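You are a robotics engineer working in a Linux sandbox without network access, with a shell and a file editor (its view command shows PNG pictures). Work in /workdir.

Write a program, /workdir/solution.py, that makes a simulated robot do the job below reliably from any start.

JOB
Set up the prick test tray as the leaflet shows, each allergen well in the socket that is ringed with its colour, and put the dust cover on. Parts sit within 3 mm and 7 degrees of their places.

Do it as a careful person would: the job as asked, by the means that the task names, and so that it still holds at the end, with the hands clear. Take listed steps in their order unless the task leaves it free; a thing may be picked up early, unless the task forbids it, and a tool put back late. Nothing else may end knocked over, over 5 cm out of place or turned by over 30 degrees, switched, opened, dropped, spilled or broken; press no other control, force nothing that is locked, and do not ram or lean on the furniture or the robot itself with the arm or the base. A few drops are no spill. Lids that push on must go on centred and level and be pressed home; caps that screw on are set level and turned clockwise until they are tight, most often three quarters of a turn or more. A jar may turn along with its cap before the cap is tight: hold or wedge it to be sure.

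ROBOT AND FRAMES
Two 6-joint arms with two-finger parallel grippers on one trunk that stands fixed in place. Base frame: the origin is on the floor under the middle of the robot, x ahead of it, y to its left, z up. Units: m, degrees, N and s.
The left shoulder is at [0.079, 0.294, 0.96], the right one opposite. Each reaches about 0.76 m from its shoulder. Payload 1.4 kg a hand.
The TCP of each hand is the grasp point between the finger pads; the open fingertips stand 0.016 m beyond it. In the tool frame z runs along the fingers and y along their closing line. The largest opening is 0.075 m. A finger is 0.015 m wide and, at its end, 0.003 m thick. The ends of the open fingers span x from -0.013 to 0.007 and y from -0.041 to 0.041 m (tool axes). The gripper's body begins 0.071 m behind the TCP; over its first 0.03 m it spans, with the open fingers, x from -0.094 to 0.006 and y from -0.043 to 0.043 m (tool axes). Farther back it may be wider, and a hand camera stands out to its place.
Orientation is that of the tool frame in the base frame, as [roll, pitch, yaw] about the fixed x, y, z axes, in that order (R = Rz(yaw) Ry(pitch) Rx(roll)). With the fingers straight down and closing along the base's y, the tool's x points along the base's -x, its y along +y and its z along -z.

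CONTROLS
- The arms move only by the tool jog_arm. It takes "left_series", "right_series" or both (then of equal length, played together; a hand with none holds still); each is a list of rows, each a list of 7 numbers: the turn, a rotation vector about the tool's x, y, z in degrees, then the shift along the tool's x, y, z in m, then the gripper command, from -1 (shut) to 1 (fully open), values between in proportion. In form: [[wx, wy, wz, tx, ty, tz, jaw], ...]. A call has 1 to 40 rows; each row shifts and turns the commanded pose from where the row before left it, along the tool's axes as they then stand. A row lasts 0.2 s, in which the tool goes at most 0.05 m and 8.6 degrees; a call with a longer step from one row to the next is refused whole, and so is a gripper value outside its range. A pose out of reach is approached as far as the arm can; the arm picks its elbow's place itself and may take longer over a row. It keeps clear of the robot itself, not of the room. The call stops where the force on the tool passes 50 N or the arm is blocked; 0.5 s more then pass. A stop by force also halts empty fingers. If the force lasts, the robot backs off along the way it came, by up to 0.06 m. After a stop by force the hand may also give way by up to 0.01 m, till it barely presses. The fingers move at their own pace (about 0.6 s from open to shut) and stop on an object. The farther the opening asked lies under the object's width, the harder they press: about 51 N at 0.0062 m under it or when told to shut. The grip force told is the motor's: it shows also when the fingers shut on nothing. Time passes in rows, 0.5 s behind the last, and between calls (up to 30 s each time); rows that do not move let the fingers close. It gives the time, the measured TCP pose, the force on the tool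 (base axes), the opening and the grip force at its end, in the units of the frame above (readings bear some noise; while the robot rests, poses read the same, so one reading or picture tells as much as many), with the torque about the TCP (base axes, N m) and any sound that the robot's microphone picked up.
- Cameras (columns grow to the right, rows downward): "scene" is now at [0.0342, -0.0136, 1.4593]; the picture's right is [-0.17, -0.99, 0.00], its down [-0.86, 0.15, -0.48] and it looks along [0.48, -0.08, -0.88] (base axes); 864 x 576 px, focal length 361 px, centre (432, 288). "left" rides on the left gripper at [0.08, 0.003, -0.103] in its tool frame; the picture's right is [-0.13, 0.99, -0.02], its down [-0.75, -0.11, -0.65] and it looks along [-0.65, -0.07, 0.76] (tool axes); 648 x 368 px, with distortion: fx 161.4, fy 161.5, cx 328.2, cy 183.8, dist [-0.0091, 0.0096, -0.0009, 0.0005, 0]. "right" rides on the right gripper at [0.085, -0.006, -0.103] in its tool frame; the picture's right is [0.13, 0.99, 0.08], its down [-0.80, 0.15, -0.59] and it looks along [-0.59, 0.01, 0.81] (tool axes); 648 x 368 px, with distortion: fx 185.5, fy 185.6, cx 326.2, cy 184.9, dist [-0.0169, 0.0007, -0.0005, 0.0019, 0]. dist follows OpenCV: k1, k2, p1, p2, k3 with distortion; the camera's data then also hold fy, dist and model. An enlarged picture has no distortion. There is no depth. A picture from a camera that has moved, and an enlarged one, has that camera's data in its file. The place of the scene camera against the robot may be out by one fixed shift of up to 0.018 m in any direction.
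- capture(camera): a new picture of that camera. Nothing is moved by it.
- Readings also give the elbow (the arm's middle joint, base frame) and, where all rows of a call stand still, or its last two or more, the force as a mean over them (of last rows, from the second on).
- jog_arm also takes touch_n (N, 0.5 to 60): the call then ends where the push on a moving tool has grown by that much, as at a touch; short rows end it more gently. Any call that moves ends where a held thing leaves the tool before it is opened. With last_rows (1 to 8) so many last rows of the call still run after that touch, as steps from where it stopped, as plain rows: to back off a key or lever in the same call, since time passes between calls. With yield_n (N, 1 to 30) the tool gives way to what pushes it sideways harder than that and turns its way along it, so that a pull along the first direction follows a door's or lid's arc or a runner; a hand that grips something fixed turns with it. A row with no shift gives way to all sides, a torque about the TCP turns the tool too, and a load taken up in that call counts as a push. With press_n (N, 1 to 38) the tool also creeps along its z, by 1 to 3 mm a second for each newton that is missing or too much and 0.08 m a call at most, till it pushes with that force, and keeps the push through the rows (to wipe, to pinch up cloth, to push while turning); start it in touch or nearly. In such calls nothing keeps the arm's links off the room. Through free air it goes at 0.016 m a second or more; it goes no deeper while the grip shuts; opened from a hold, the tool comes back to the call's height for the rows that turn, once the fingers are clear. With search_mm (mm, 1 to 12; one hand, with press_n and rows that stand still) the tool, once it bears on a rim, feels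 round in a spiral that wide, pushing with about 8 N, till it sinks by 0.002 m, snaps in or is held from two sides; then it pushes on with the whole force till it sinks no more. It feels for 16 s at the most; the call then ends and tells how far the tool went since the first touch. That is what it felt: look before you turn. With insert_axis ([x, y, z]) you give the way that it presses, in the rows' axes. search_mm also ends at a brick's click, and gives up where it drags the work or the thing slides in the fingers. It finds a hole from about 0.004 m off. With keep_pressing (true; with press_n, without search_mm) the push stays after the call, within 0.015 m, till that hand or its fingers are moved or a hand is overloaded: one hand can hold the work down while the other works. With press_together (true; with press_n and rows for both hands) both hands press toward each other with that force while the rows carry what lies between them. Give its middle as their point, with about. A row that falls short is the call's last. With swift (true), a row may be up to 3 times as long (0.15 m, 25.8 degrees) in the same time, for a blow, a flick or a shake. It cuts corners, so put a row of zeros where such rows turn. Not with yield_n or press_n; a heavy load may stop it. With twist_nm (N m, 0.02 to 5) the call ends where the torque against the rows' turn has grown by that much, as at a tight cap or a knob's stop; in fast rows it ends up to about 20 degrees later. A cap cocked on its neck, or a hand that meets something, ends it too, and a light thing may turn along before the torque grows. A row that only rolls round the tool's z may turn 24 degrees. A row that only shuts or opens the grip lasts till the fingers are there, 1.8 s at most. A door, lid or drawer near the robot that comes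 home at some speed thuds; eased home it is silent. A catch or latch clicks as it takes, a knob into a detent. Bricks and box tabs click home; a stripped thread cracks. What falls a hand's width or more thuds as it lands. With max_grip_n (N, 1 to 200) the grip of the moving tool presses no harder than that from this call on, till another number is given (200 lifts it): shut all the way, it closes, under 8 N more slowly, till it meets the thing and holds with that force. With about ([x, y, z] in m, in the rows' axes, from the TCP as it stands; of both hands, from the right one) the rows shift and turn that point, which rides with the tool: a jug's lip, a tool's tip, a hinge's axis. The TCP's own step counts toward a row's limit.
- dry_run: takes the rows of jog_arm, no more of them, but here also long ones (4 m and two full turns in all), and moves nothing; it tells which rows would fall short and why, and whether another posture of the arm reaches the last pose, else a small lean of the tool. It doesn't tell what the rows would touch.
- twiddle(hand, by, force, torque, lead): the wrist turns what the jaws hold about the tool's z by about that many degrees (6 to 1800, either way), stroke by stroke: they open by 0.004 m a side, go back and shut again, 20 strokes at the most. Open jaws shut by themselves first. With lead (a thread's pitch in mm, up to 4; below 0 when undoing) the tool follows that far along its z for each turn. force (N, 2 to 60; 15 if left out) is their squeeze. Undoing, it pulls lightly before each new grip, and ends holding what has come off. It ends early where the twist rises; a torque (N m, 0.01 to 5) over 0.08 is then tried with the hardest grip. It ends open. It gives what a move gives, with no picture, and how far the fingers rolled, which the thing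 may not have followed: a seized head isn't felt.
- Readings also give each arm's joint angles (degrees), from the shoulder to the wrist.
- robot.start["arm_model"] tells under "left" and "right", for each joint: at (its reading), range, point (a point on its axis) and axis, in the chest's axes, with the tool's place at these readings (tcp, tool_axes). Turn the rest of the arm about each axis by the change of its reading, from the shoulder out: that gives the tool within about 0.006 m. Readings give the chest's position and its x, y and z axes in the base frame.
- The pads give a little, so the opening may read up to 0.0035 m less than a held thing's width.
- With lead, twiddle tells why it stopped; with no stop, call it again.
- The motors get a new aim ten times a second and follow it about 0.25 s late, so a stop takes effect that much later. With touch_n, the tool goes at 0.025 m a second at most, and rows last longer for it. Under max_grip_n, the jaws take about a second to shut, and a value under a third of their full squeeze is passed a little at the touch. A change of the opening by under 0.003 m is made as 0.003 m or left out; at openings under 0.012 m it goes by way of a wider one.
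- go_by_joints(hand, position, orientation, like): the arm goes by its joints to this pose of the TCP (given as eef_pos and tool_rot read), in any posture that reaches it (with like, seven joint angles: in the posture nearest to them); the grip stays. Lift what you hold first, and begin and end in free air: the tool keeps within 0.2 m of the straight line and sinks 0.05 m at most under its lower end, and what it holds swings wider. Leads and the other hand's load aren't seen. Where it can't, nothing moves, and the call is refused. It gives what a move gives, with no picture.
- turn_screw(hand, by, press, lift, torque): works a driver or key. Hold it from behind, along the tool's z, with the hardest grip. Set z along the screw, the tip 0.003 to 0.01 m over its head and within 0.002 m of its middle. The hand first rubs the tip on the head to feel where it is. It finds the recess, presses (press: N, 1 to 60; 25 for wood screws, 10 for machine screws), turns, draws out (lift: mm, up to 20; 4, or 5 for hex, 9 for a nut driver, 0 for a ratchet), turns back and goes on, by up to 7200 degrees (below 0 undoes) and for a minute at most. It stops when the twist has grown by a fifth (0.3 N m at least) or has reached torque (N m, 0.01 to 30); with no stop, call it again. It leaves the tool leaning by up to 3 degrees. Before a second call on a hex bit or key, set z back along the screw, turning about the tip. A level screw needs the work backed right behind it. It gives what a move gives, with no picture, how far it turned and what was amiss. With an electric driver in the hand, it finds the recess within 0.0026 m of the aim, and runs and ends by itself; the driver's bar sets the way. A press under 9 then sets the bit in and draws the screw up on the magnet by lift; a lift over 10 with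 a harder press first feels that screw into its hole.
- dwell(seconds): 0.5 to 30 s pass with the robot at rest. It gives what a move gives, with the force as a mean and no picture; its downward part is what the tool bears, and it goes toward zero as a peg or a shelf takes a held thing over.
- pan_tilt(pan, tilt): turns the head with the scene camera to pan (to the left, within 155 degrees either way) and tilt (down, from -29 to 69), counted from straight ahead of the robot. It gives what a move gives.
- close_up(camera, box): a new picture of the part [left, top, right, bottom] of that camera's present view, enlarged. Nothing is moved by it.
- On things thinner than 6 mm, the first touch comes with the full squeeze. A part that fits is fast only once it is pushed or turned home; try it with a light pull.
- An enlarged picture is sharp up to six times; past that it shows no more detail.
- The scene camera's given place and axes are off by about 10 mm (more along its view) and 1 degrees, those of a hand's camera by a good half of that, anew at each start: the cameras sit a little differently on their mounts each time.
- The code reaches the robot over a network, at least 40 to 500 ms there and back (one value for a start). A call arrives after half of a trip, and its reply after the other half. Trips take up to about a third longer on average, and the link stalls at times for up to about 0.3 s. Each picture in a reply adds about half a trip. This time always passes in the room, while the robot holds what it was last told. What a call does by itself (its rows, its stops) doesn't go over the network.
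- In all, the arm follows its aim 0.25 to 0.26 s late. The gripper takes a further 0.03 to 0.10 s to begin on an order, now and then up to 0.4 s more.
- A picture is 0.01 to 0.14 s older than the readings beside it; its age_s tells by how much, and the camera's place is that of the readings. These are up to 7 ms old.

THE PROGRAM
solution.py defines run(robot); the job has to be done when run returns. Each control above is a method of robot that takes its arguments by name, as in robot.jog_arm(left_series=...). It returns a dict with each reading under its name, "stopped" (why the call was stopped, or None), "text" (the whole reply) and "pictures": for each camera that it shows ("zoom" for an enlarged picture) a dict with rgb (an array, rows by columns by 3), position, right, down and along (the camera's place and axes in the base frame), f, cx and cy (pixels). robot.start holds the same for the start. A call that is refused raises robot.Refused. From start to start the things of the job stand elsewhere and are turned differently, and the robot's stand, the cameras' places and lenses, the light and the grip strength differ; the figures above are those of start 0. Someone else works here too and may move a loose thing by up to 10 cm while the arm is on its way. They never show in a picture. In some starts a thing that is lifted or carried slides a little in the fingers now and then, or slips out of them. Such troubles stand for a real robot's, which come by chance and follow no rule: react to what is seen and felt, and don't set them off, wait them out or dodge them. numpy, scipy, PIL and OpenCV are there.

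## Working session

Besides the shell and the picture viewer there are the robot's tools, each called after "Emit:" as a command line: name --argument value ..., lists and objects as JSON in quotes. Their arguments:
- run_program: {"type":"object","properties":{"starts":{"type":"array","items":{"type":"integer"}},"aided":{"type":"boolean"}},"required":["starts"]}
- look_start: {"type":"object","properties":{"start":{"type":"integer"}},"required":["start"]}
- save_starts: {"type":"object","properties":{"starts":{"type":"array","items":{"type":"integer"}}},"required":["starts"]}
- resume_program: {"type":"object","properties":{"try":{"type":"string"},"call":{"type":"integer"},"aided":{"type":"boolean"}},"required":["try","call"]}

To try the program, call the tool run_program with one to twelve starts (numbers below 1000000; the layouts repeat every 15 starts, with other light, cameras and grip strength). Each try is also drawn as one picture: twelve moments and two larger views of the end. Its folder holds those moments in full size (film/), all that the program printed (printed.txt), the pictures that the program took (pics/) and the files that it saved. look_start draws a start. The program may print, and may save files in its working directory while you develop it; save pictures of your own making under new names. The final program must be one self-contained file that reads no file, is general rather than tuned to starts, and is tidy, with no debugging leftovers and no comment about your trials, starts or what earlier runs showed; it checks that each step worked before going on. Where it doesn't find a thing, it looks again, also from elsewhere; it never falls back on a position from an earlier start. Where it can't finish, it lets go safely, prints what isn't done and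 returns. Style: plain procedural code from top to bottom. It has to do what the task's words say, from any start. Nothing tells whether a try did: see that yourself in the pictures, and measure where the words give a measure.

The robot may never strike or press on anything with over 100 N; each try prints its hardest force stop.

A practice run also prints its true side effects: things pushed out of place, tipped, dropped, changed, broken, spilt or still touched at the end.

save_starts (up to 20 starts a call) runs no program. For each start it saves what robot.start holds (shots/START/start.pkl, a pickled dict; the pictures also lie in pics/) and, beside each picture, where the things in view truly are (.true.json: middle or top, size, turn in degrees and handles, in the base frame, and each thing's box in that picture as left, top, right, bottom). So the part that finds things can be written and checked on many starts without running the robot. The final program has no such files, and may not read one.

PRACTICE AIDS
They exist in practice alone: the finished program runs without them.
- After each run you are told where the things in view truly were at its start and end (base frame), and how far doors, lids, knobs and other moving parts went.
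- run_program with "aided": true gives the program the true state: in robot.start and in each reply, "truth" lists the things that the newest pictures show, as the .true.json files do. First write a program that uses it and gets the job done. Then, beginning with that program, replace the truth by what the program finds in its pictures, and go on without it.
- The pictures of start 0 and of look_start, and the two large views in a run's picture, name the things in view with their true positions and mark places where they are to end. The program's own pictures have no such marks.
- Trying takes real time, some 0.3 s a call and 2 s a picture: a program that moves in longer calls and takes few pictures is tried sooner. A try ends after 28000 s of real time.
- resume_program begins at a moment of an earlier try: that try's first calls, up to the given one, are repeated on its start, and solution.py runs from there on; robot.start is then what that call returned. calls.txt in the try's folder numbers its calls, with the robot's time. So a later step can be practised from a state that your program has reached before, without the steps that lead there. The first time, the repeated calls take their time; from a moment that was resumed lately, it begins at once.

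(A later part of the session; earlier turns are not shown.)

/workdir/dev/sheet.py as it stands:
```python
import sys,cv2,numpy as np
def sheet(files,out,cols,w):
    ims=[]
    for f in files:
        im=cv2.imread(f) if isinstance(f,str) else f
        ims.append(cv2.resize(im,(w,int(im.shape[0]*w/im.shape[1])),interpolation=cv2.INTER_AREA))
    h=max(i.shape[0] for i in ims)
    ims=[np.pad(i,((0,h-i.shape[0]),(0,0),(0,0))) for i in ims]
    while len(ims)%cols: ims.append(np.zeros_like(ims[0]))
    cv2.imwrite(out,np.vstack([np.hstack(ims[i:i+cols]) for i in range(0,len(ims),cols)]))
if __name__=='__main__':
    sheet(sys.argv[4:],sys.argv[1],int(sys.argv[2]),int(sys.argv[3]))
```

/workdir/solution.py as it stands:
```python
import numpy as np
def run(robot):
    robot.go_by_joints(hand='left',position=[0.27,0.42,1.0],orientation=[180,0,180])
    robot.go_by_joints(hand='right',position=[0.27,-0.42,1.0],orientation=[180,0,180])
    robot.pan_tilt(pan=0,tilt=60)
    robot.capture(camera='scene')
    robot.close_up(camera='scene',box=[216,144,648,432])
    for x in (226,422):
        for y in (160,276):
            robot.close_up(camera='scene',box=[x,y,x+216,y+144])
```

View /tmp/a.png

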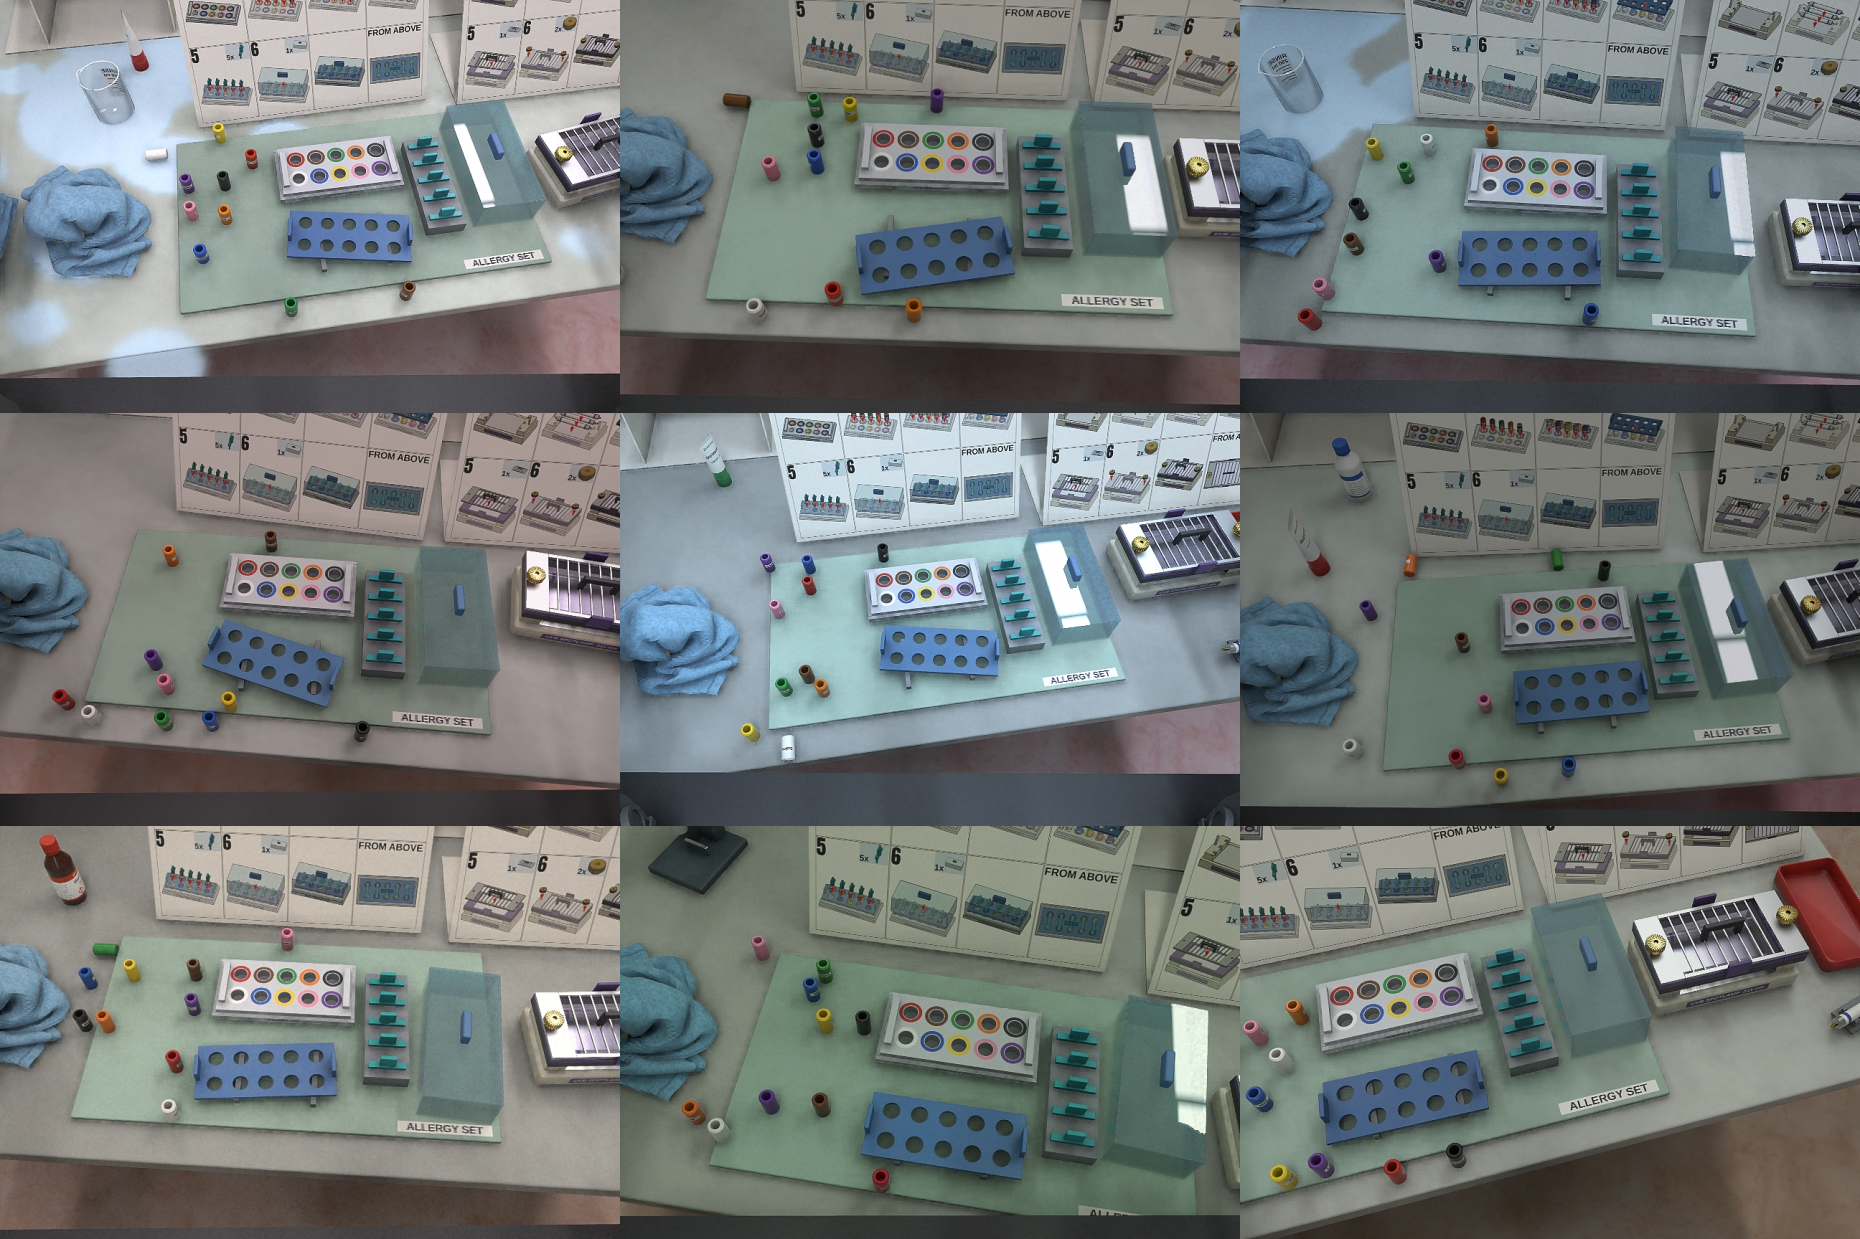

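View /tmp/b.png

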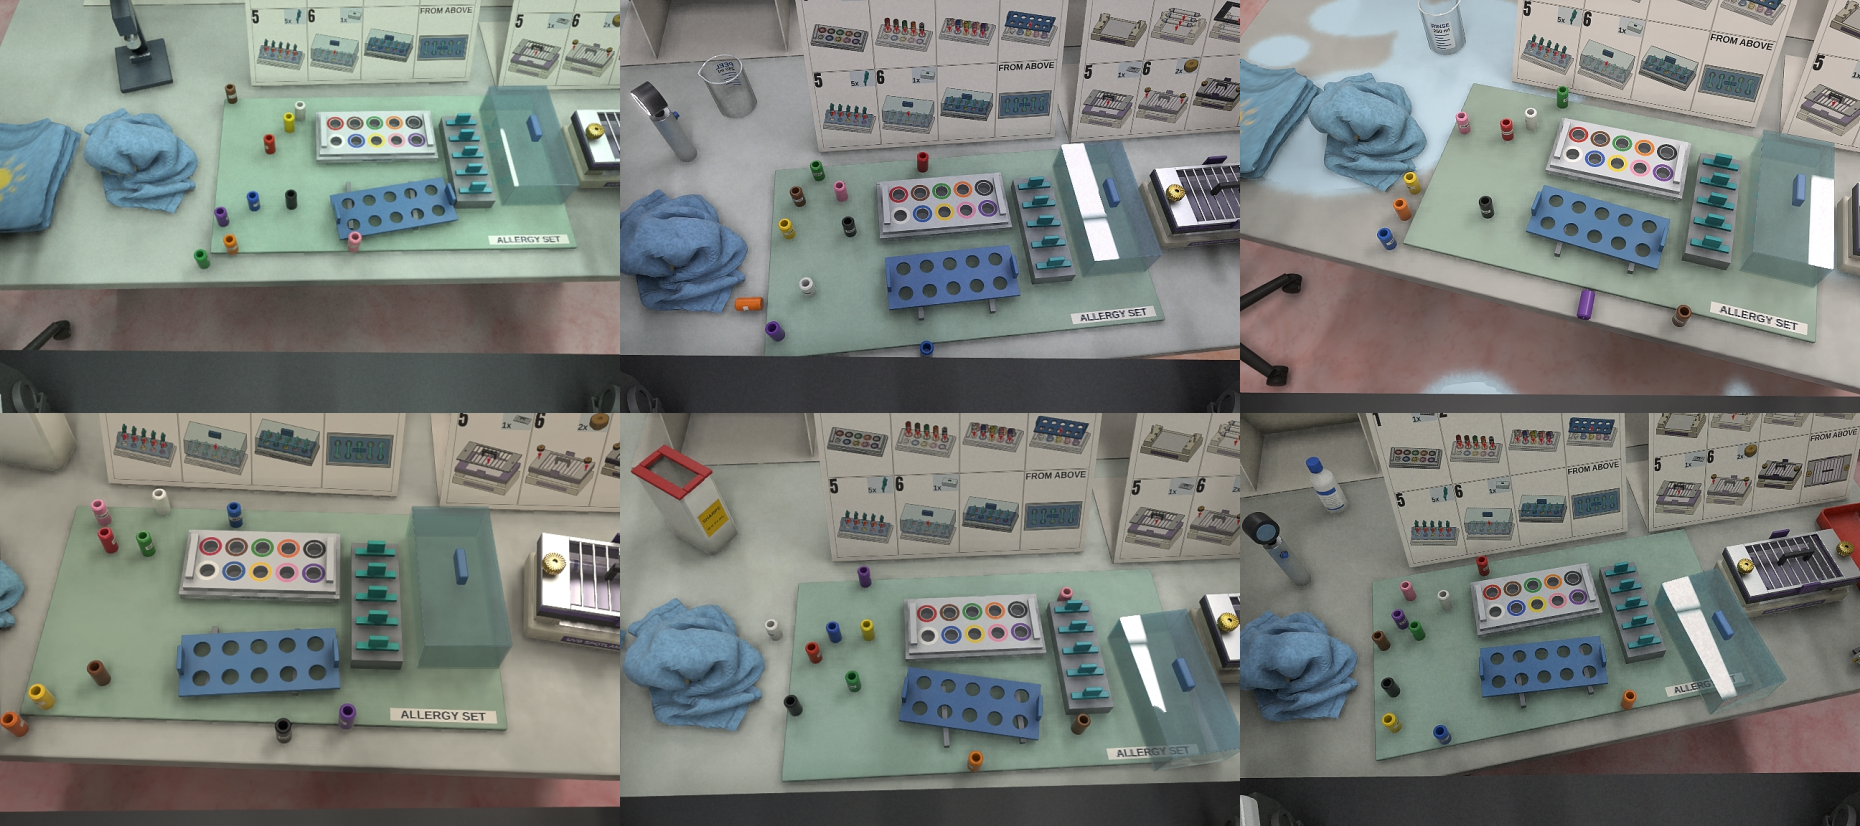

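```bash
cd /workdir
cat > dev/kin.py <<'E'
import numpy as np
import cv2
from scipy.spatial.transform import Rotation

JOINTS = [0, 1, 3, 4, 5, 6]


def pose(rot=np.eye(3), pos=(0, 0, 0)):
    out = np.eye(4)
    out[:3, :3] = rot
    out[:3, 3] = pos
    return out


def turn(vec):
    return cv2.Rodrigues(np.asarray(vec, float))[0]


def turn_vec(rot):
    return Rotation.from_matrix(rot).as_rotvec()


def inv(t):
    return pose(t[:3, :3].T, -t[:3, :3].T @ t[:3, 3])


def apply(t, pts):
    return np.asarray(pts) @ t[:3, :3].T + t[:3, 3]


def tool_rot(yaw, lean):
    return turn([0, 0, np.radians(yaw)]) @ turn([0, -np.radians(lean), 0]) @ np.diag([-1.0, 1, -1])


def arm_chain(start, side):
    m = start["arm_model"][side]
    chest = np.array(start["chest position"])
    axes = np.array(m["axis"])[JOINTS]
    u, _, vt = np.linalg.svd(np.array(m["tool_axes"]).T)
    return dict(at=np.radians(m["at"])[JOINTS], range=np.radians(m["range"])[JOINTS],
                point=np.array(m["point"])[JOINTS] + chest, axis=axes / np.linalg.norm(axes, axis=1)[:, None],
                tool=pose(u @ vt, np.array(m["tcp"]) + chest))


def forward(chain, q):
    t = np.eye(4)
    axes, points = np.zeros((6, 3)), np.zeros((6, 3))
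    for i in range(6):
        p = chain["point"][i]
        axes[i], points[i] = t[:3, :3] @ chain["axis"][i], apply(t, p)
        rot = turn(chain["axis"][i] * (q[i] - chain["at"][i]))
        t = t @ pose(rot, p - rot @ p)
    t = t @ chain["tool"]
    return t, np.vstack([np.cross(axes, t[:3, 3] - points).T, axes.T])


def inverse(chain, target, q):
    q = np.array(q, float)
    for _ in range(60):
        t, jac = forward(chain, q)
        err = np.r_[target[:3, 3] - t[:3, 3], turn_vec(target[:3, :3] @ t[:3, :3].T)]
        if np.abs(err).max() < 1e-6:
            return q
        step = np.linalg.solve(jac.T @ jac + 1e-6 * np.eye(6), jac.T @ err)
        q = np.clip(q + step * min(1, 0.4 / np.abs(step).max()), *chain["range"].T)
    return None


def read_pose(r, side):
    return pose(Rotation.from_euler("xyz", r[side + "_tool_rot"], degrees=True).as_matrix(), r[side + "_eef_pos"])


def read_joints(r, side):
    return np.radians(r[side + "_joint angles"])[JOINTS]


def cam_pose(pic):
    u, _, vt = np.linalg.svd(np.array([pic["right"], pic["down"], pic["along"]]).T)
    return pose(u @ vt, pic["position"])


def project(pic, pts):
    pts = np.asarray(pts)
    return pic["f"] * pts[..., :2] / pts[..., 2:] + [pic["cx"] - 0.5, pic["cy"] - 0.5]


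def rows_between(a, b, jaw, step=0.03, ang=7):
    d = inv(a) @ b
    w = turn_vec(d[:3, :3])
    n = int(max(1, np.ceil(np.linalg.norm(d[:3, 3]) / step), np.ceil(np.degrees(np.linalg.norm(w)) / ang)))
    rows, last = [], np.eye(4)
    for i in range(1, n + 1):
        t = pose(turn(w * i / n), d[:3, 3] * i / n)
        s = inv(last) @ t
        rows.append([float(v) for v in (*np.degrees(turn_vec(s[:3, :3])), *s[:3, 3], jaw)])
        last = t
    return rows
E
cat > dev/exp1.py <<'E'
import pickle
def run(robot):
    log=[]
    tray=pose(turn([0,0,np.radians(8)]),[0.51,-0.045,0.766])
    corners=np.array([[x,y,0] for x in(-.05,.05) for y in(-.11,.11)])
    cmd={}
    for side,sg in(('left',1),('right',-1)):
        robot.go_by_joints(hand=side,position=[0.27,0.42*sg,1.0],orientation=[180,0,180]); cmd[side]=pose(tool_rot(0,0),[0.27,0.42*sg,1.0])
    robot.pan_tilt(pan=0,tilt=60)
    sc=robot.capture(camera='scene')['pictures']['scene']
    uv=project(sc,apply(inv(cam_pose(sc))@tray,[0,0,0]))
    log.append(dict(tag='scene',pic=robot.close_up(camera='scene',box=[int(uv[0])-72,int(uv[1])-48,int(uv[0])+72,int(uv[1])+48])['pictures']['zoom']))
    for side,sg in(('left',1),('right',-1)):
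        ch=arm_chain(robot.start,side)
        p0=robot.start['pictures'][side]
        mount=inv(read_pose(robot.start,side))@cam_pose(p0)
        def go(t,jaw=1,tag=None):
            rows=rows_between(cmd[side],t,jaw)+[[0,0,0,0,0,0,jaw]]
            r=robot.jog_arm(**{side+'_series':rows}); cmd[side]=t
            e=dict(side=side,cmd=t,r={k:v for k,v in r.items() if k not in('pictures','truth')},tag=tag,jaw=jaw)
            if tag:
                uv=project(p0,apply(inv(read_pose(r,side)@mount)@tray,corners))
                lo=np.clip(uv.min(0)-15,0,[648,368]);hi=np.clip(uv.max(0)+15,0,[648,368])
                e['pic']=robot.close_up(camera=side,box=[int(v) for v in(*lo,*hi)])['pictures']['zoom']
            log.append(e); return r
        if side=='left':
            P=[(.40,.20,.90,-30,10),(.35,.10,.86,-30,10),(.30,0,.86,-20,10),(.45,.15,.86,-60,20),(.52,.15,.86,-70,25),(.50,.03,.86,-30,30),(.45,-.04,.86,0,30),(.45,-.04,.86,-70,30),(.40,-.04,.90,-40,10),(.50,-.04,.83,-35,30)]
        else:
            P=[(.40,-.20,.92,30,10),(.35,-.10,.88,30,10),(.30,0,.86,20,10),(.45,-.15,.89,60,20),(.52,-.15,.89,80,20),(.50,-.03,.86,30,30),(.45,0.0,.86,0,30),(.45,0.0,.86,80,25),(.45,-.08,.88,20,0),(.52,-.06,.83,20,25)]
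        go(pose(tool_rot(0,0),[.35,.3*sg,.95]))
        for x,y,z,yaw,lean in P:
            t=pose(tool_rot(yaw,lean),[x,y,z])
            q=inverse(ch,t,ch['at'])
            if q is None: print('no ik',side,x,y,z); continue
            r=go(t,1,'big')
            print(side,np.degrees(q).round(1),(np.degrees(read_joints(r,side)-q)).round(1),r['stopped'])
        for d in ([3,0,0],[3,0,0],[-3,0,0],[-3,0,0],[0,3,0],[0,3,0],[0,-3,0],[0,-3,0],[0,0,6],[0,0,-6],[0,0,-10]):
            t=cmd[side].copy(); t[:3,3]+=np.array(d)/1000
            go(t,1,'small')
        go(pose(tool_rot(0,10),[.40,.10*sg,.92]))
        go(pose(tool_rot(0,10),[.33,.09,.83]) if side=='left' else pose(tool_rot(0,10),[.33,-.22,.85]))
        for jaw in (1,0,-.4,-1):
            robot.jog_arm(**{side+'_series':[[0,0,0,0,0,0,jaw]]})
            r=go(cmd[side],jaw)
            uv=project(p0,apply(inv(mount),[0,0,0]))
            log[-1]['tag']='finger'
            log[-1]['pic']=robot.close_up(camera=side,box=[int(uv[0])-90,int(uv[1])-51,int(uv[0])+90,int(uv[1])+51])['pictures']['zoom']
        go(pose(tool_rot(0,0),[.33,.1*sg,.95]))
        for yaw,lean in ((-90*sg,30),(-90*sg,70)):
            r=go(pose(tool_rot(yaw,lean),[.4,0,.98]))
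            uv=project(sc,apply(inv(cam_pose(sc))@cmd[side],[0,0,-.09]))
            log[-1]['tag']='hand'
            log[-1]['pic']=robot.close_up(camera='scene',box=[int(uv[0])-135,int(uv[1])-90,int(uv[0])+135,int(uv[1])+90])['pictures']['zoom']
        go(pose(tool_rot(0,0),[.33,.1*sg,.98]))
        go(pose(tool_rot(0,0),[0.27,0.42*sg,1.0]))
    pickle.dump(dict(log=log,start=robot.start),open('log.pkl','wb'))
E
cat dev/kin.py dev/exp1.py > solution.py
```

```text
(no output)
```

Emit:
run_program --starts '[0]' --aided true

```text
start 0: the program ran to its end; ended at 131 s after 133 calls; force stops 0; side effects: none; picture: runs/008_start0/film.png
truly, at the start (base frame, m): allergen well middle [0.539, 0.105, 0.762], turned -69.0 degrees; allergen well middle [0.306, -0.134, 0.754], turned -170.0 degrees; allergen well middle [0.282, 0.036, 0.754], turned -37.0 degrees; allergen well middle [0.432, 0.141, 0.762], turned -104.0 degrees; allergen well middle [0.495, 0.148, 0.762], turned 77.0 degrees; allergen well middle [0.561, 0.271, 0.745], turned -172.0 degrees; allergen well middle [0.364, 0.172, 0.762], turned -63.0 degrees; allergen well middle [0.594, 0.163, 0.762], turned -143.0 degrees; allergen well middle [0.439, 0.195, 0.762], turned 36.0 degrees; allergen well middle [0.491, 0.208, 0.762], turned -84.0 degrees; guide plate middle [0.395, -0.052, 0.768], turned -93.0 degrees; twin applicator middle [0.422, -0.202, 0.771], turned -172.0 degrees; twin applicator middle [0.456, -0.197, 0.771], turned -172.0 degrees; twin applicator middle [0.489, -0.192, 0.771], turned -172.0 degrees; twin applicator middle [0.523, -0.188, 0.771], turned -172.0 degrees; twin applicator middle [0.557, -0.183, 0.771], turned -172.0 degrees
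truly, at the end (base frame, m): allergen well middle [0.539, 0.105, 0.762], turned -69.0 degrees; allergen well middle [0.306, -0.134, 0.754], turned -170.0 degrees; allergen well middle [0.282, 0.036, 0.754], turned -37.0 degrees; allergen well middle [0.432, 0.141, 0.762], turned -104.0 degrees; allergen well middle [0.495, 0.148, 0.762], turned 77.0 degrees; allergen well middle [0.561, 0.271, 0.745], turned -172.0 degrees; allergen well middle [0.364, 0.172, 0.762], turned -63.0 degrees; allergen well middle [0.594, 0.163, 0.762], turned -143.0 degrees; allergen well middle [0.439, 0.195, 0.762], turned 36.0 degrees; allergen well middle [0.491, 0.208, 0.762], turned -84.0 degrees; guide plate middle [0.395, -0.052, 0.768], turned -93.0 degrees; twin applicator middle [0.422, -0.202, 0.771], turned -172.0 degrees; twin applicator middle [0.456, -0.197, 0.771], turned -172.0 degrees; twin applicator middle [0.489, -0.192, 0.771], turned -172.0 degrees; twin applicator middle [0.523, -0.188, 0.771], turned -172.0 degrees; twin applicator middle [0.557, -0.183, 0.771], turned -172.0 degrees
left [ 16.9  20.3  97.9  52.   87.8 -12.9] [-0.1 -0.4  0.2  0.2  0.3  0.6] None
left [ 34.4  22.7 104.2  43.1  90.8   4.4] [-0.2 -0.2 -0.2  0.2 -0.3  0. ] None
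left [50.3 29.1 94.6 47.6 95.  29.9] [-0.2 -0.5  0.6 -0.3 -0.4 -0.1] None
left [ 19.7  29.4  94.6  40.5  77.2 -38.6] [ 0.1 -0.3  0.2 -0.2  0.1  0.3] None
left [ 15.1  42.9  72.8  49.2  69.8 -52.2] [ 0.2 -0.4  0.4 -0.3  0.4  0.3] None
left [31.7 40.7 79.2 30.1 90.8  1.5] [-0.1 -0.6  0.6  0.2 -0.2 -0.2] None
left [ 44.6  45.7  69.4  42.5 110.6  40.5] [-0.3 -0.4  0.1  0.1 -0.2  0. ] None
left [ 38.5  43.2  74.3  36.3  74.8 -28. ] [ 0.2 -0.4  0.3 -0.3  0.5  0.4] None
left [44.9 53.3 44.4 72.3 90.8  4.8] [-0.1 -0.3  0.1 -0.1 -0.2 -0.1] None
left [37.9 52.5 65.2 32.4 91.5  2.5] [ 0.1 -0.7  0.2  0.   0.  -0. ] None
right [ 16.9  19.4  94.5  56.3  87.7 -12.9] [-0.1 -0.1 -0.   0.2  0.3  0.4] None
right [ 34.4  21.1 101.5  47.3  90.8   4.3] [-0.1 -0.4 -0.2  0.4 -0.3 -0.1] None
right [50.2 29.1 94.6 47.6 95.  29.9] [-0.  -0.1 -0.  -0.1 -0.2  0. ] None
right [ 19.6  27.4  90.5  46.6  77.2 -38.6] [ 0.3 -0.1 -0.3  0.   0.4  0.3] None
right [ 16.4  46.9  58.2  65.7  72.2 -62.2] [ 0.1 -0.5  0.4 -0.6  0.1  0.5] None
right [31.7 40.6 79.3 30.1 90.8  1.4] [-0.1 -0.1 -0.5  0.6 -0.2 -0.1] None
right [ 41.   38.9  81.4  36.2 109.1  37. ] [-0.2  0.1  0.3 -0.3 -0.4 -0.5] None
right [ 35.1  43.   72.9  45.8  72.6 -42.1] [ 0.  -0.  -0.3  0.1  0.1  0.2] None
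right [28.6 56.2 44.5 79.3 90.   8.6] [ 0.1 -0.2 -0.1 -0.2 -0.1 -0.4] None
right [28.  47.8 72.3 35.2 93.4  7.3] [ 0.1  0.8 -0.7  0.7 -0.5  0. ] None
```

```bash
cd /workdir; python3 - <<'E'
import pickle,sys
sys.path.insert(0,'dev')
from sheet import sheet
L=pickle.load(open('runs/008_start0/log.pkl','rb'))['log']
g=lambda t:[e['pic']['rgb'][...,::-1] for e in L if e['tag']==t]
b=g('big')
sheet([b[i] for i in (0,4,5,9,12,14,15,19)],'/tmp/a.png',2,648)
f=g('finger')
sheet([f[i] for i in (0,2,4,7)],'/tmp/b.png',2,648)
sheet(g('hand')[:2],'/tmp/c.png',2,700)
E
```

```text
(no output)
```

View /tmp/a.png

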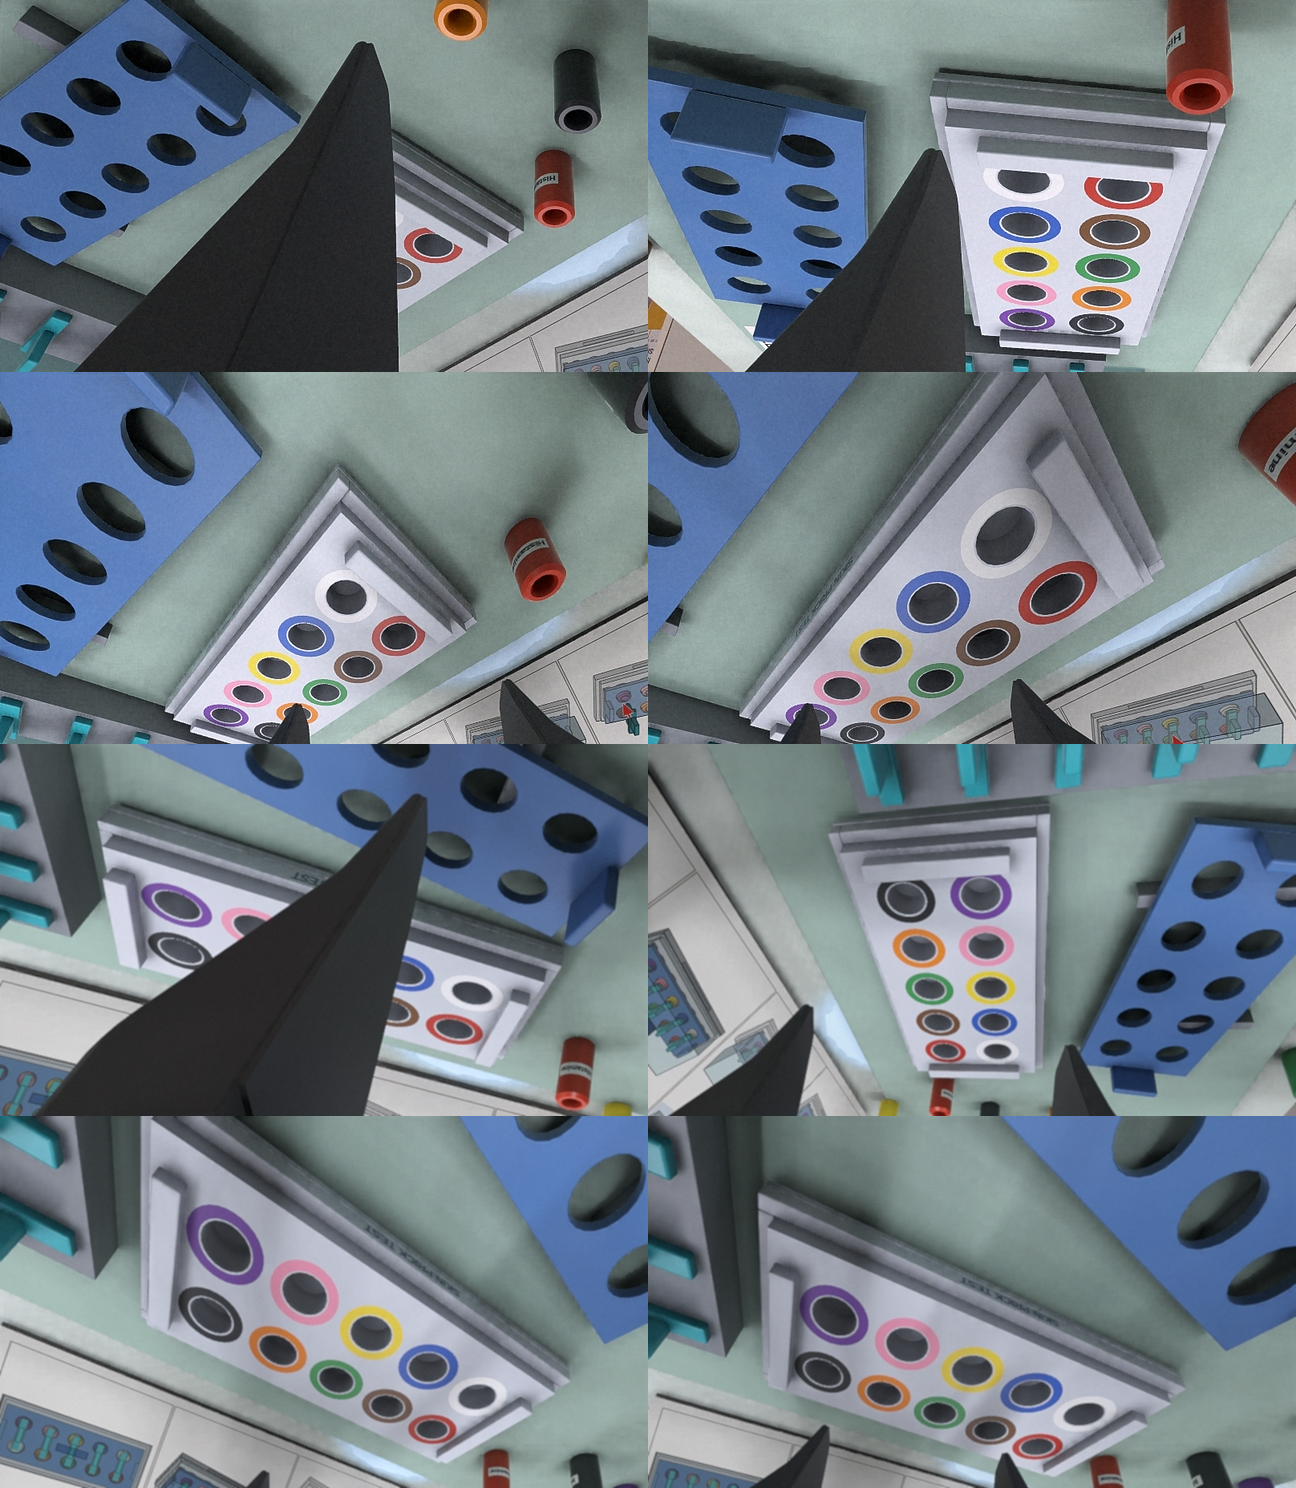

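View /tmp/b.png

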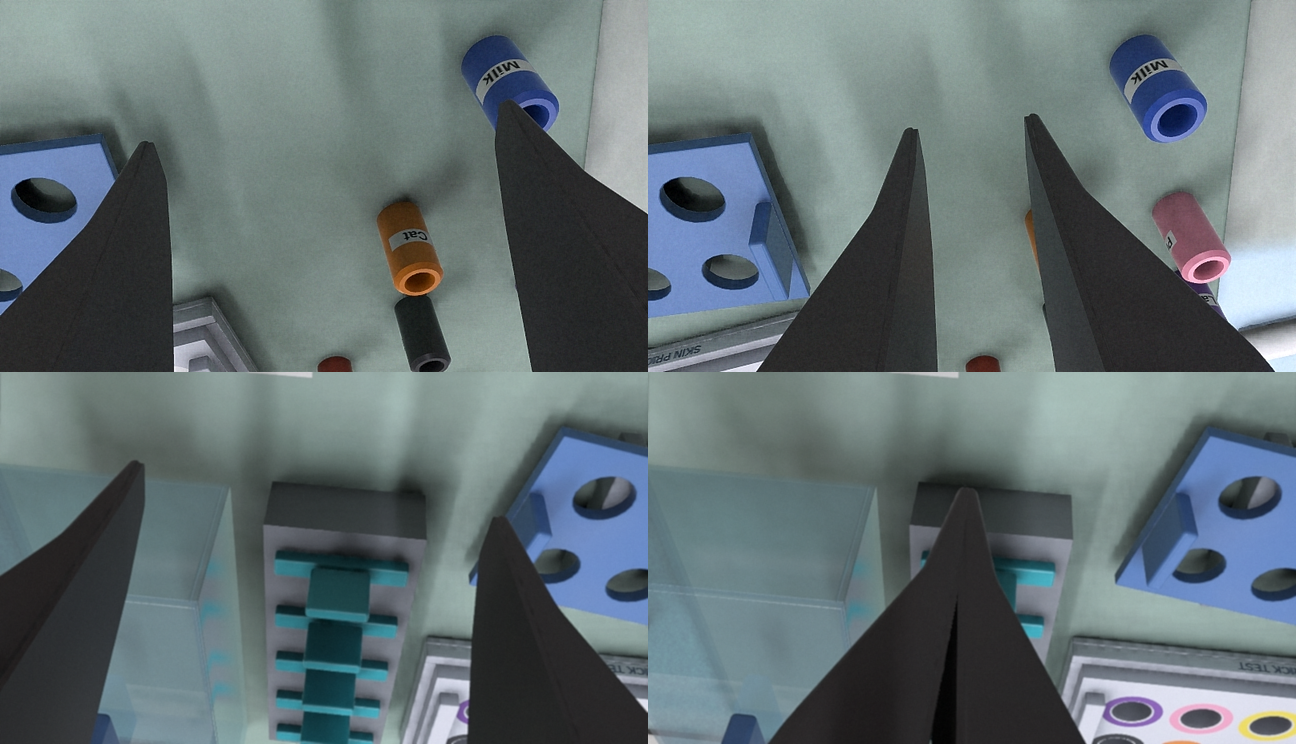

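View /tmp/c.png

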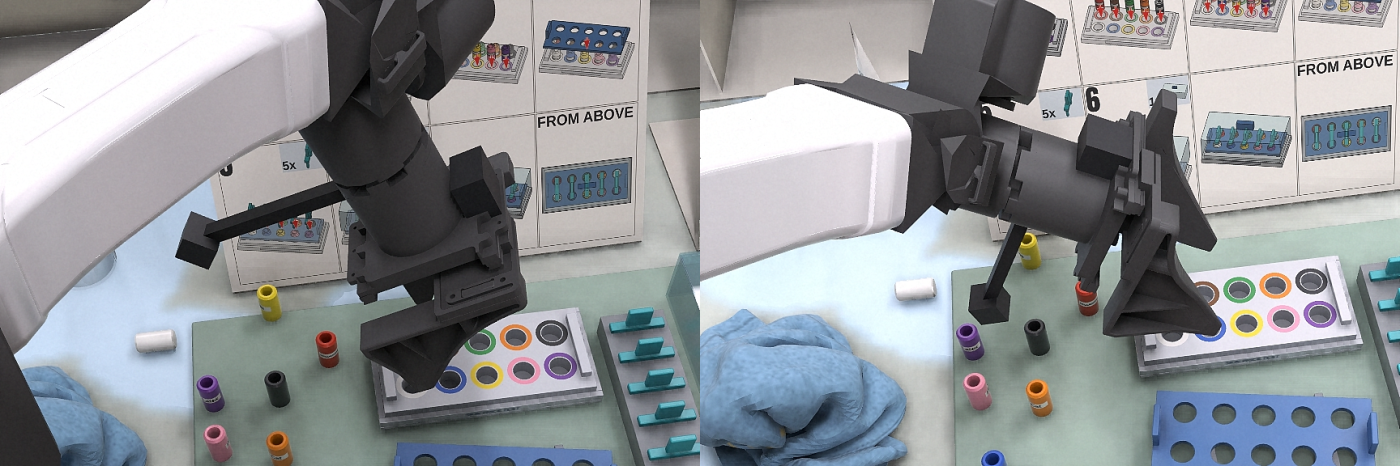

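```bash
cd /workdir && cat > dev/v0.py <<'E'
from kin import *
from scipy.optimize import least_squares
COL=dict(red=(175,50,48),brown=(125,80,55),green=(60,140,78),orange=(225,130,55),black=(55,54,56),white=(220,215,218),blue=(55,90,185),yellow=(230,205,60),pink=(228,145,175),purple=(125,70,160))
TRAYC=(195,193,208)
def logim(pic):
    if 'log' not in pic: pic['log']=cv2.GaussianBlur(np.log(pic['rgb'].astype(np.float32)+25),(0,0),0.8)
    return pic['log']
def samp(im,uv):
    return cv2.remap(im,uv[...,0].astype(np.float32),uv[...,1].astype(np.float32),cv2.INTER_LINEAR,borderMode=cv2.BORDER_REPLICATE)
def circ(c,r,n):
    a=np.arange(n)*2*np.pi/n
    return np.c_[r*np.cos(a),r*np.sin(a),0*a]+c, np.c_[-np.sin(a),np.cos(a),0*a]
def rings(row=.038,r=.015,n=24):
    P,T,W=[],[],[]
    for k,c in enumerate(COL.values()):
        p,t=circ([row/2*(1 if k<5 else -1),(2-k%5)*.034,0],r,n)
        w=np.log(np.array(TRAYC)+25.)-np.log(np.array(c)+25.)
        if k==5: continue
        P.append(p);T.append(t);W.append(np.tile(w/np.linalg.norm(w),(n,1)))
    return map(np.vstack,(P,T,W))
def proj_n(pic,X,P,T):
    p=apply(X,P);uv=project(pic,p);d=project(pic,p+1e-5*T@X[:3,:3].T)-uv;d/=np.linalg.norm(d,axis=1)[:,None]
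    return uv,np.c_[-d[:,1],d[:,0]]
def search(pic,uv,n,W,L):
    s=np.arange(-L-1,L+1.01,0.5)
    if 'lin' not in pic: pic['lin']=cv2.GaussianBlur(pic['rgb'].astype(np.float32),(0,0),0.8)
    v=samp(pic['lin'],uv[:,None]+s[:,None]*n[:,None])
    g=(v[:,2:]-v[:,:-2])/(v.mean(1)[:,None]+25);s=s[1:-1]
    e=np.where(np.abs(W).sum(1)[:,None]>0,(g*W[:,None]).sum(2),np.linalg.norm(g,axis=2))
    k=np.argmax((e*np.exp(-.5*(s/L)**2))[:,1:-1],1)+1;i=np.arange(len(uv))
    a,b,c=e[i,k-1],e[i,k],e[i,k+1]
    off=s[k]+0.5*np.clip((a-c)/(2*(a-2*b+c)-1e-9),-1,1)
    h,w=pic['rgb'].shape[:2]
    return off,(b>0.02)&(uv>3).all(1)&(uv<[w-4,h-4]).all(1)
def dpose(x): return pose(turn(x[:3]),x[3:6])
def coarse(pic,X,P,T,W,rng):
    best=[]
    mm=pic['f']/X[2,3]/1000
    k=1/(1.2*mm); k=min(k,1)
    im=cv2.GaussianBlur(cv2.resize(logim(pic),None,fx=k,fy=k,interpolation=cv2.INTER_AREA),(0,0),1.2)
    R=int(rng*mm*k)
    gy,gx=[np.pad(g,((R,R),(R,R),(0,0))) for g in np.gradient(im,axis=(0,1))]
    for sc in (.92,.96,1,1.04,1.08):
      for yaw in (-4,0,4):
        Y=X@dpose([0,0,np.radians(yaw),0,0,0]);Y[:3,3]*=sc
        uv,n=proj_n(pic,Y,P,T);u=np.round((uv+.5)*k-.5).astype(int)
        S=0
        for (x,y),nn,w in zip(u,n,W):
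            if 0<=x<im.shape[1] and 0<=y<im.shape[0]:
                g=gx[y:y+2*R+1,x:x+2*R+1]*nn[0]+gy[y:y+2*R+1,x:x+2*R+1]*nn[1]
                S=S+np.clip((g@w)/(np.linalg.norm(g,axis=2)+.01),0,1)**6
        y,x=np.unravel_index(S.argmax(),S.shape)
        best.append((S.max(),Y,uv+np.array([x-R,y-R])/k))
    s,Y,uv=max(best,key=lambda b:b[0])
    x=least_squares(lambda x:np.r_[(project(pic,apply(Y@dpose(x),P))-uv).ravel(),x[:3]*300],np.zeros(6)).x
    return Y@dpose(x)
def refine(pic,X,P,T,W,Ls=(12,8,5,3,2)):
    for L in Ls:
        uv,n=proj_n(pic,X,P,T);off,ok=search(pic,uv,n,W,L);tg=uv+off[:,None]*n
        r=least_squares(lambda x:((project(pic,apply(X@dpose(x),P))-tg)*n).sum(1)[ok],np.zeros(6),loss='cauchy',f_scale=L/5,x_scale=[1,1,1,.1,.1,.1])
        X=X@dpose(r.x)
    return X,tg,n,ok,r.fun
def draw(pic,uv,z=1,col=(0,0,255),im=None):
    if im is None: im=cv2.resize(pic['rgb'][...,::-1],None,fx=z,fy=z,interpolation=cv2.INTER_CUBIC)
    for u in uv:
        if np.abs(u).max()<5000: cv2.circle(im,tuple(np.round(((u+.5)*z-.5)*16).astype(int)),12,col,-1,cv2.LINE_AA,4)
    return im
E
cat > dev/a1.py <<'E'
from v0 import *
import pickle
np.set_printoptions(precision=1,suppress=True,linewidth=200)
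D=pickle.load(open('../runs/008_start0/log.pkl','rb'));L=D['log']
tray=pose(turn([0,0,np.radians(8)]),[0.51,-0.045,0.766])
E=[e for e in L if e['tag'] in('scene','big','small')]
g=[.038,.015]
for it in range(2):
    P,T,W=rings(*g)
    for e in E:
        pic=e['pic']
        X=coarse(pic,inv(cam_pose(pic))@tray,P[::2],T[::2],W[::2],35) if it==0 else e['X']
        e['X'],e['tg'],e['n'],e['ok'],res=refine(pic,X,P,T,W)
        e['good']=(np.abs(res)<.7).sum()
    G=[e for e in E if e['tag']!='small' and e['good']>(60 if it==0 else 130)]
    def f(x):
        P,_,_=rings(*x[:2])
        return np.concatenate([((project(e['pic'],apply(e['X']@dpose(x[2+6*i:8+6*i]),P))-e['tg'])*e['n']).sum(1)[e['ok']] for i,e in enumerate(G)])
    r=least_squares(f,np.r_[g,np.zeros(6*len(G))],loss='cauchy',f_scale=.5,x_scale='jac');g=r.x[:2];print(len(G),list(g),np.median(np.abs(r.fun)))
for e in E:
    Tr=cam_pose(e['pic'])@e['X']
    print(e['tag'],e.get('side'),e['good'],Tr[:3,3]*1000,np.degrees(turn_vec(Tr[:3,:3])), np.degrees(read_joints(e['r'],e['side'])) if 'r' in e else '')
pickle.dump(D,open('/tmp/a1.pkl','wb'))
E
cd dev && time python3 a1.py
```

```text
20 [np.float64(0.03776451710233709), np.float64(0.014926538447277867)] 0.1253694328294967
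19 [np.float64(0.037774921079924424), np.float64(0.014934416817233235)] 0.10987415110964441
scene None 216 [526.2 -47.2 752.1] [-0.1  0.4  8.3] 
big left 43 [539.9 -31.8 785.3] [ 2.1 -5.3 12.5] [ 16.8  19.9  98.1  52.2  88.1 -12.3]
big left 166 [513.8 -24.  799.8] [-4.4 -4.9  7.5] [ 34.2  22.5 104.   43.3  90.5   4.4]
big left 215 [509.1 -67.7 796.9] [-5.8 -3.2  7.5] [50.1 28.6 95.2 47.3 94.6 29.8]
big left 207 [528.1 -42.4 796.5] [-3.  -6.2  7.6] [ 19.8  29.1  94.8  40.3  77.3 -38.3]
big left 207 [539.6 -39.6 789.1] [-2.7 -6.8  7.6] [ 15.3  42.5  73.2  48.9  70.2 -51.9]
big left 198 [521.6 -55.5 792.2] [-4.2 -5.6  7.4] [31.6 40.1 79.8 30.3 90.6  1.3]
big left 209 [513.4 -68.2 789.4] [-5.6 -4.1  7.5] [ 44.3  45.3  69.5  42.6 110.4  40.5]
big left 200 [526.9 -54.2 791.8] [-5.2 -5.1  7.6] [ 38.7  42.8  74.6  36.   75.3 -27.6]
big left 192 [532.5 -69.4 792.4] [-5.7 -4.5  7.4] [44.8 53.  44.5 72.2 90.6  4.7]
big left 206 [523.4 -56.  789.2] [-5.1 -5.1  7.6] [38.  51.8 65.4 32.4 91.5  2.5]
small left 203 [524.1 -55.8 789.3] [-5.2 -5.1  7.6] [38.  52.7 64.6 32.7 91.5  2.4]
small left 204 [523.5 -57.  788.5] [-5.1 -5.2  7.4] [37.7 53.1 63.5 33.1 91.4  2.2]
small left 202 [523.6 -56.2 789.2] [-5.1 -5.2  7.5] [37.8 53.1 63.9 33.  91.5  2.3]
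small left 191 [522.1 -57.  789.8] [-5.2 -5.2  7.4] [38.  53.  65.1 32.7 91.5  2.4]
small left 191 [523.  -55.5 790. ] [-5.1 -5.2  7.6] [37.8 52.6 65.9 32.3 91.4  2.3]
small left 192 [523.1 -54.9 790. ] [-5.1 -5.2  7.6] [37.6 52.  66.9 31.9 91.4  2.2]
small left 192 [522.3 -56.  789.8] [-5.1 -5.2  7.5] [37.7 52.  66.6 31.9 91.4  2.3]
small left 199 [521.8 -57.8 789.5] [-5.1 -5.2  7.3] [37.9 52.1 65.5 32.3 91.4  2.4]
small left 202 [522.5 -58.  789.6] [-5.1 -5.2  7.3] [37.8 52.1 64.7 33.4 91.4  2.3]
small left 203 [522.3 -58.  789.1] [-5.1 -5.2  7.3] [37.9 52.1 64.9 32.7 91.4  2.4]
small left 194 [521.2 -57.1 788.8] [-5.1 -5.1  7.4] [37.9 52.8 66.1 31.1 91.4  2.4]
big right 176 [537.5 -47.5 767.3] [ 0.1 -0.8  4.9] [ 16.8  19.3  94.5  56.5  88.  -12.5]
big right 164 [531.  -48.1 769.6] [ 0.4 -0.9  4.7] [ 34.3  20.7 101.3  47.7  90.5   4.2]
big right 106 [523.2 -48.8 770.5] [ 0.9 -0.9  4.9] [50.2 29.  94.6 47.5 94.8 29.9]
big right 206 [534.7 -43.5 767.3] [ 0.8 -0.2  4.7] [ 19.9  27.3  90.2  46.6  77.6 -38.3]
big right 206 [534.1 -39.8 766.2] [ 0.5 -0.1  4.7] [ 16.5  46.4  58.6  65.1  72.3 -61.7]
big right 216 [526.1 -36.9 767.8] [ 1.5 -0.5  4.7] [31.6 40.5 78.8 30.7 90.6  1.3]
big right 216 [524.3 -39.  768.9] [ 1.7 -1.3  4.7] [ 40.8  39.   81.7  35.9 108.7  36.5]
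big right 158 [524.7 -41.  766.5] [1.  0.1 4.6] [ 35.1  43.   72.6  45.9  72.7 -41.9]
big right 204 [529.  -46.2 767.4] [-0.5 -0.9  4.8] [28.7 56.  44.4 79.1 89.9  8.2]
big right 216 [528.9 -39.7 768.1] [ 1.1 -0.9  4.4] [28.1 48.6 71.6 35.9 92.9  7.3]
small right 216 [528.9 -39.6 768. ] [ 1.1 -0.9  4.4] [27.9 48.6 71.1 35.9 92.8  7.1]
small right 216 [528.7 -39.3 767.3] [ 1.1 -0.8  4.4] [27.7 48.8 69.9 36.2 92.8  7. ]
small right 216 [528.8 -39.4 767.5] [ 1.1 -0.8  4.5] [27.8 48.8 70.7 36.1 92.8  7. ]
small right 216 [528.5 -38.7 768.2] [ 1.1 -1.   4.5] [27.9 48.5 71.8 35.7 92.9  7. ]
small right 216 [527.7 -37.6 768.1] [ 1.1 -0.9  4.6] [28.1 48.5 71.8 35.7 92.9  7.1]
small right 216 [527.6 -37.1 767.9] [ 1.1 -0.9  4.7] [28.4 48.5 71.1 35.8 93.   7.3]
small right 216 [528.4 -38.6 768. ] [ 1.2 -0.9  4.5] [28.2 48.5 71.2 35.8 93.   7.3]
small right 216 [528.9 -39.6 768.1] [ 1.1 -0.9  4.4] [28.1 48.4 71.8 35.7 93.   7.2]
small right 216 [528.9 -39.4 768.1] [ 1.1 -1.   4.5] [28.  48.1 71.5 36.3 93.   7.2]
small right 216 [528.7 -39.4 767.8] [ 1.1 -0.9  4.5] [28.  48.2 71.7 35.7 93.   7.2]
small right 216 [528.6 -39.1 767.7] [ 1.1 -0.8  4.5] [28.  48.4 72.5 34.2 93.   7.2]
real	0m21.889s
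user	0m30.358s
sys	0m0.929s
```

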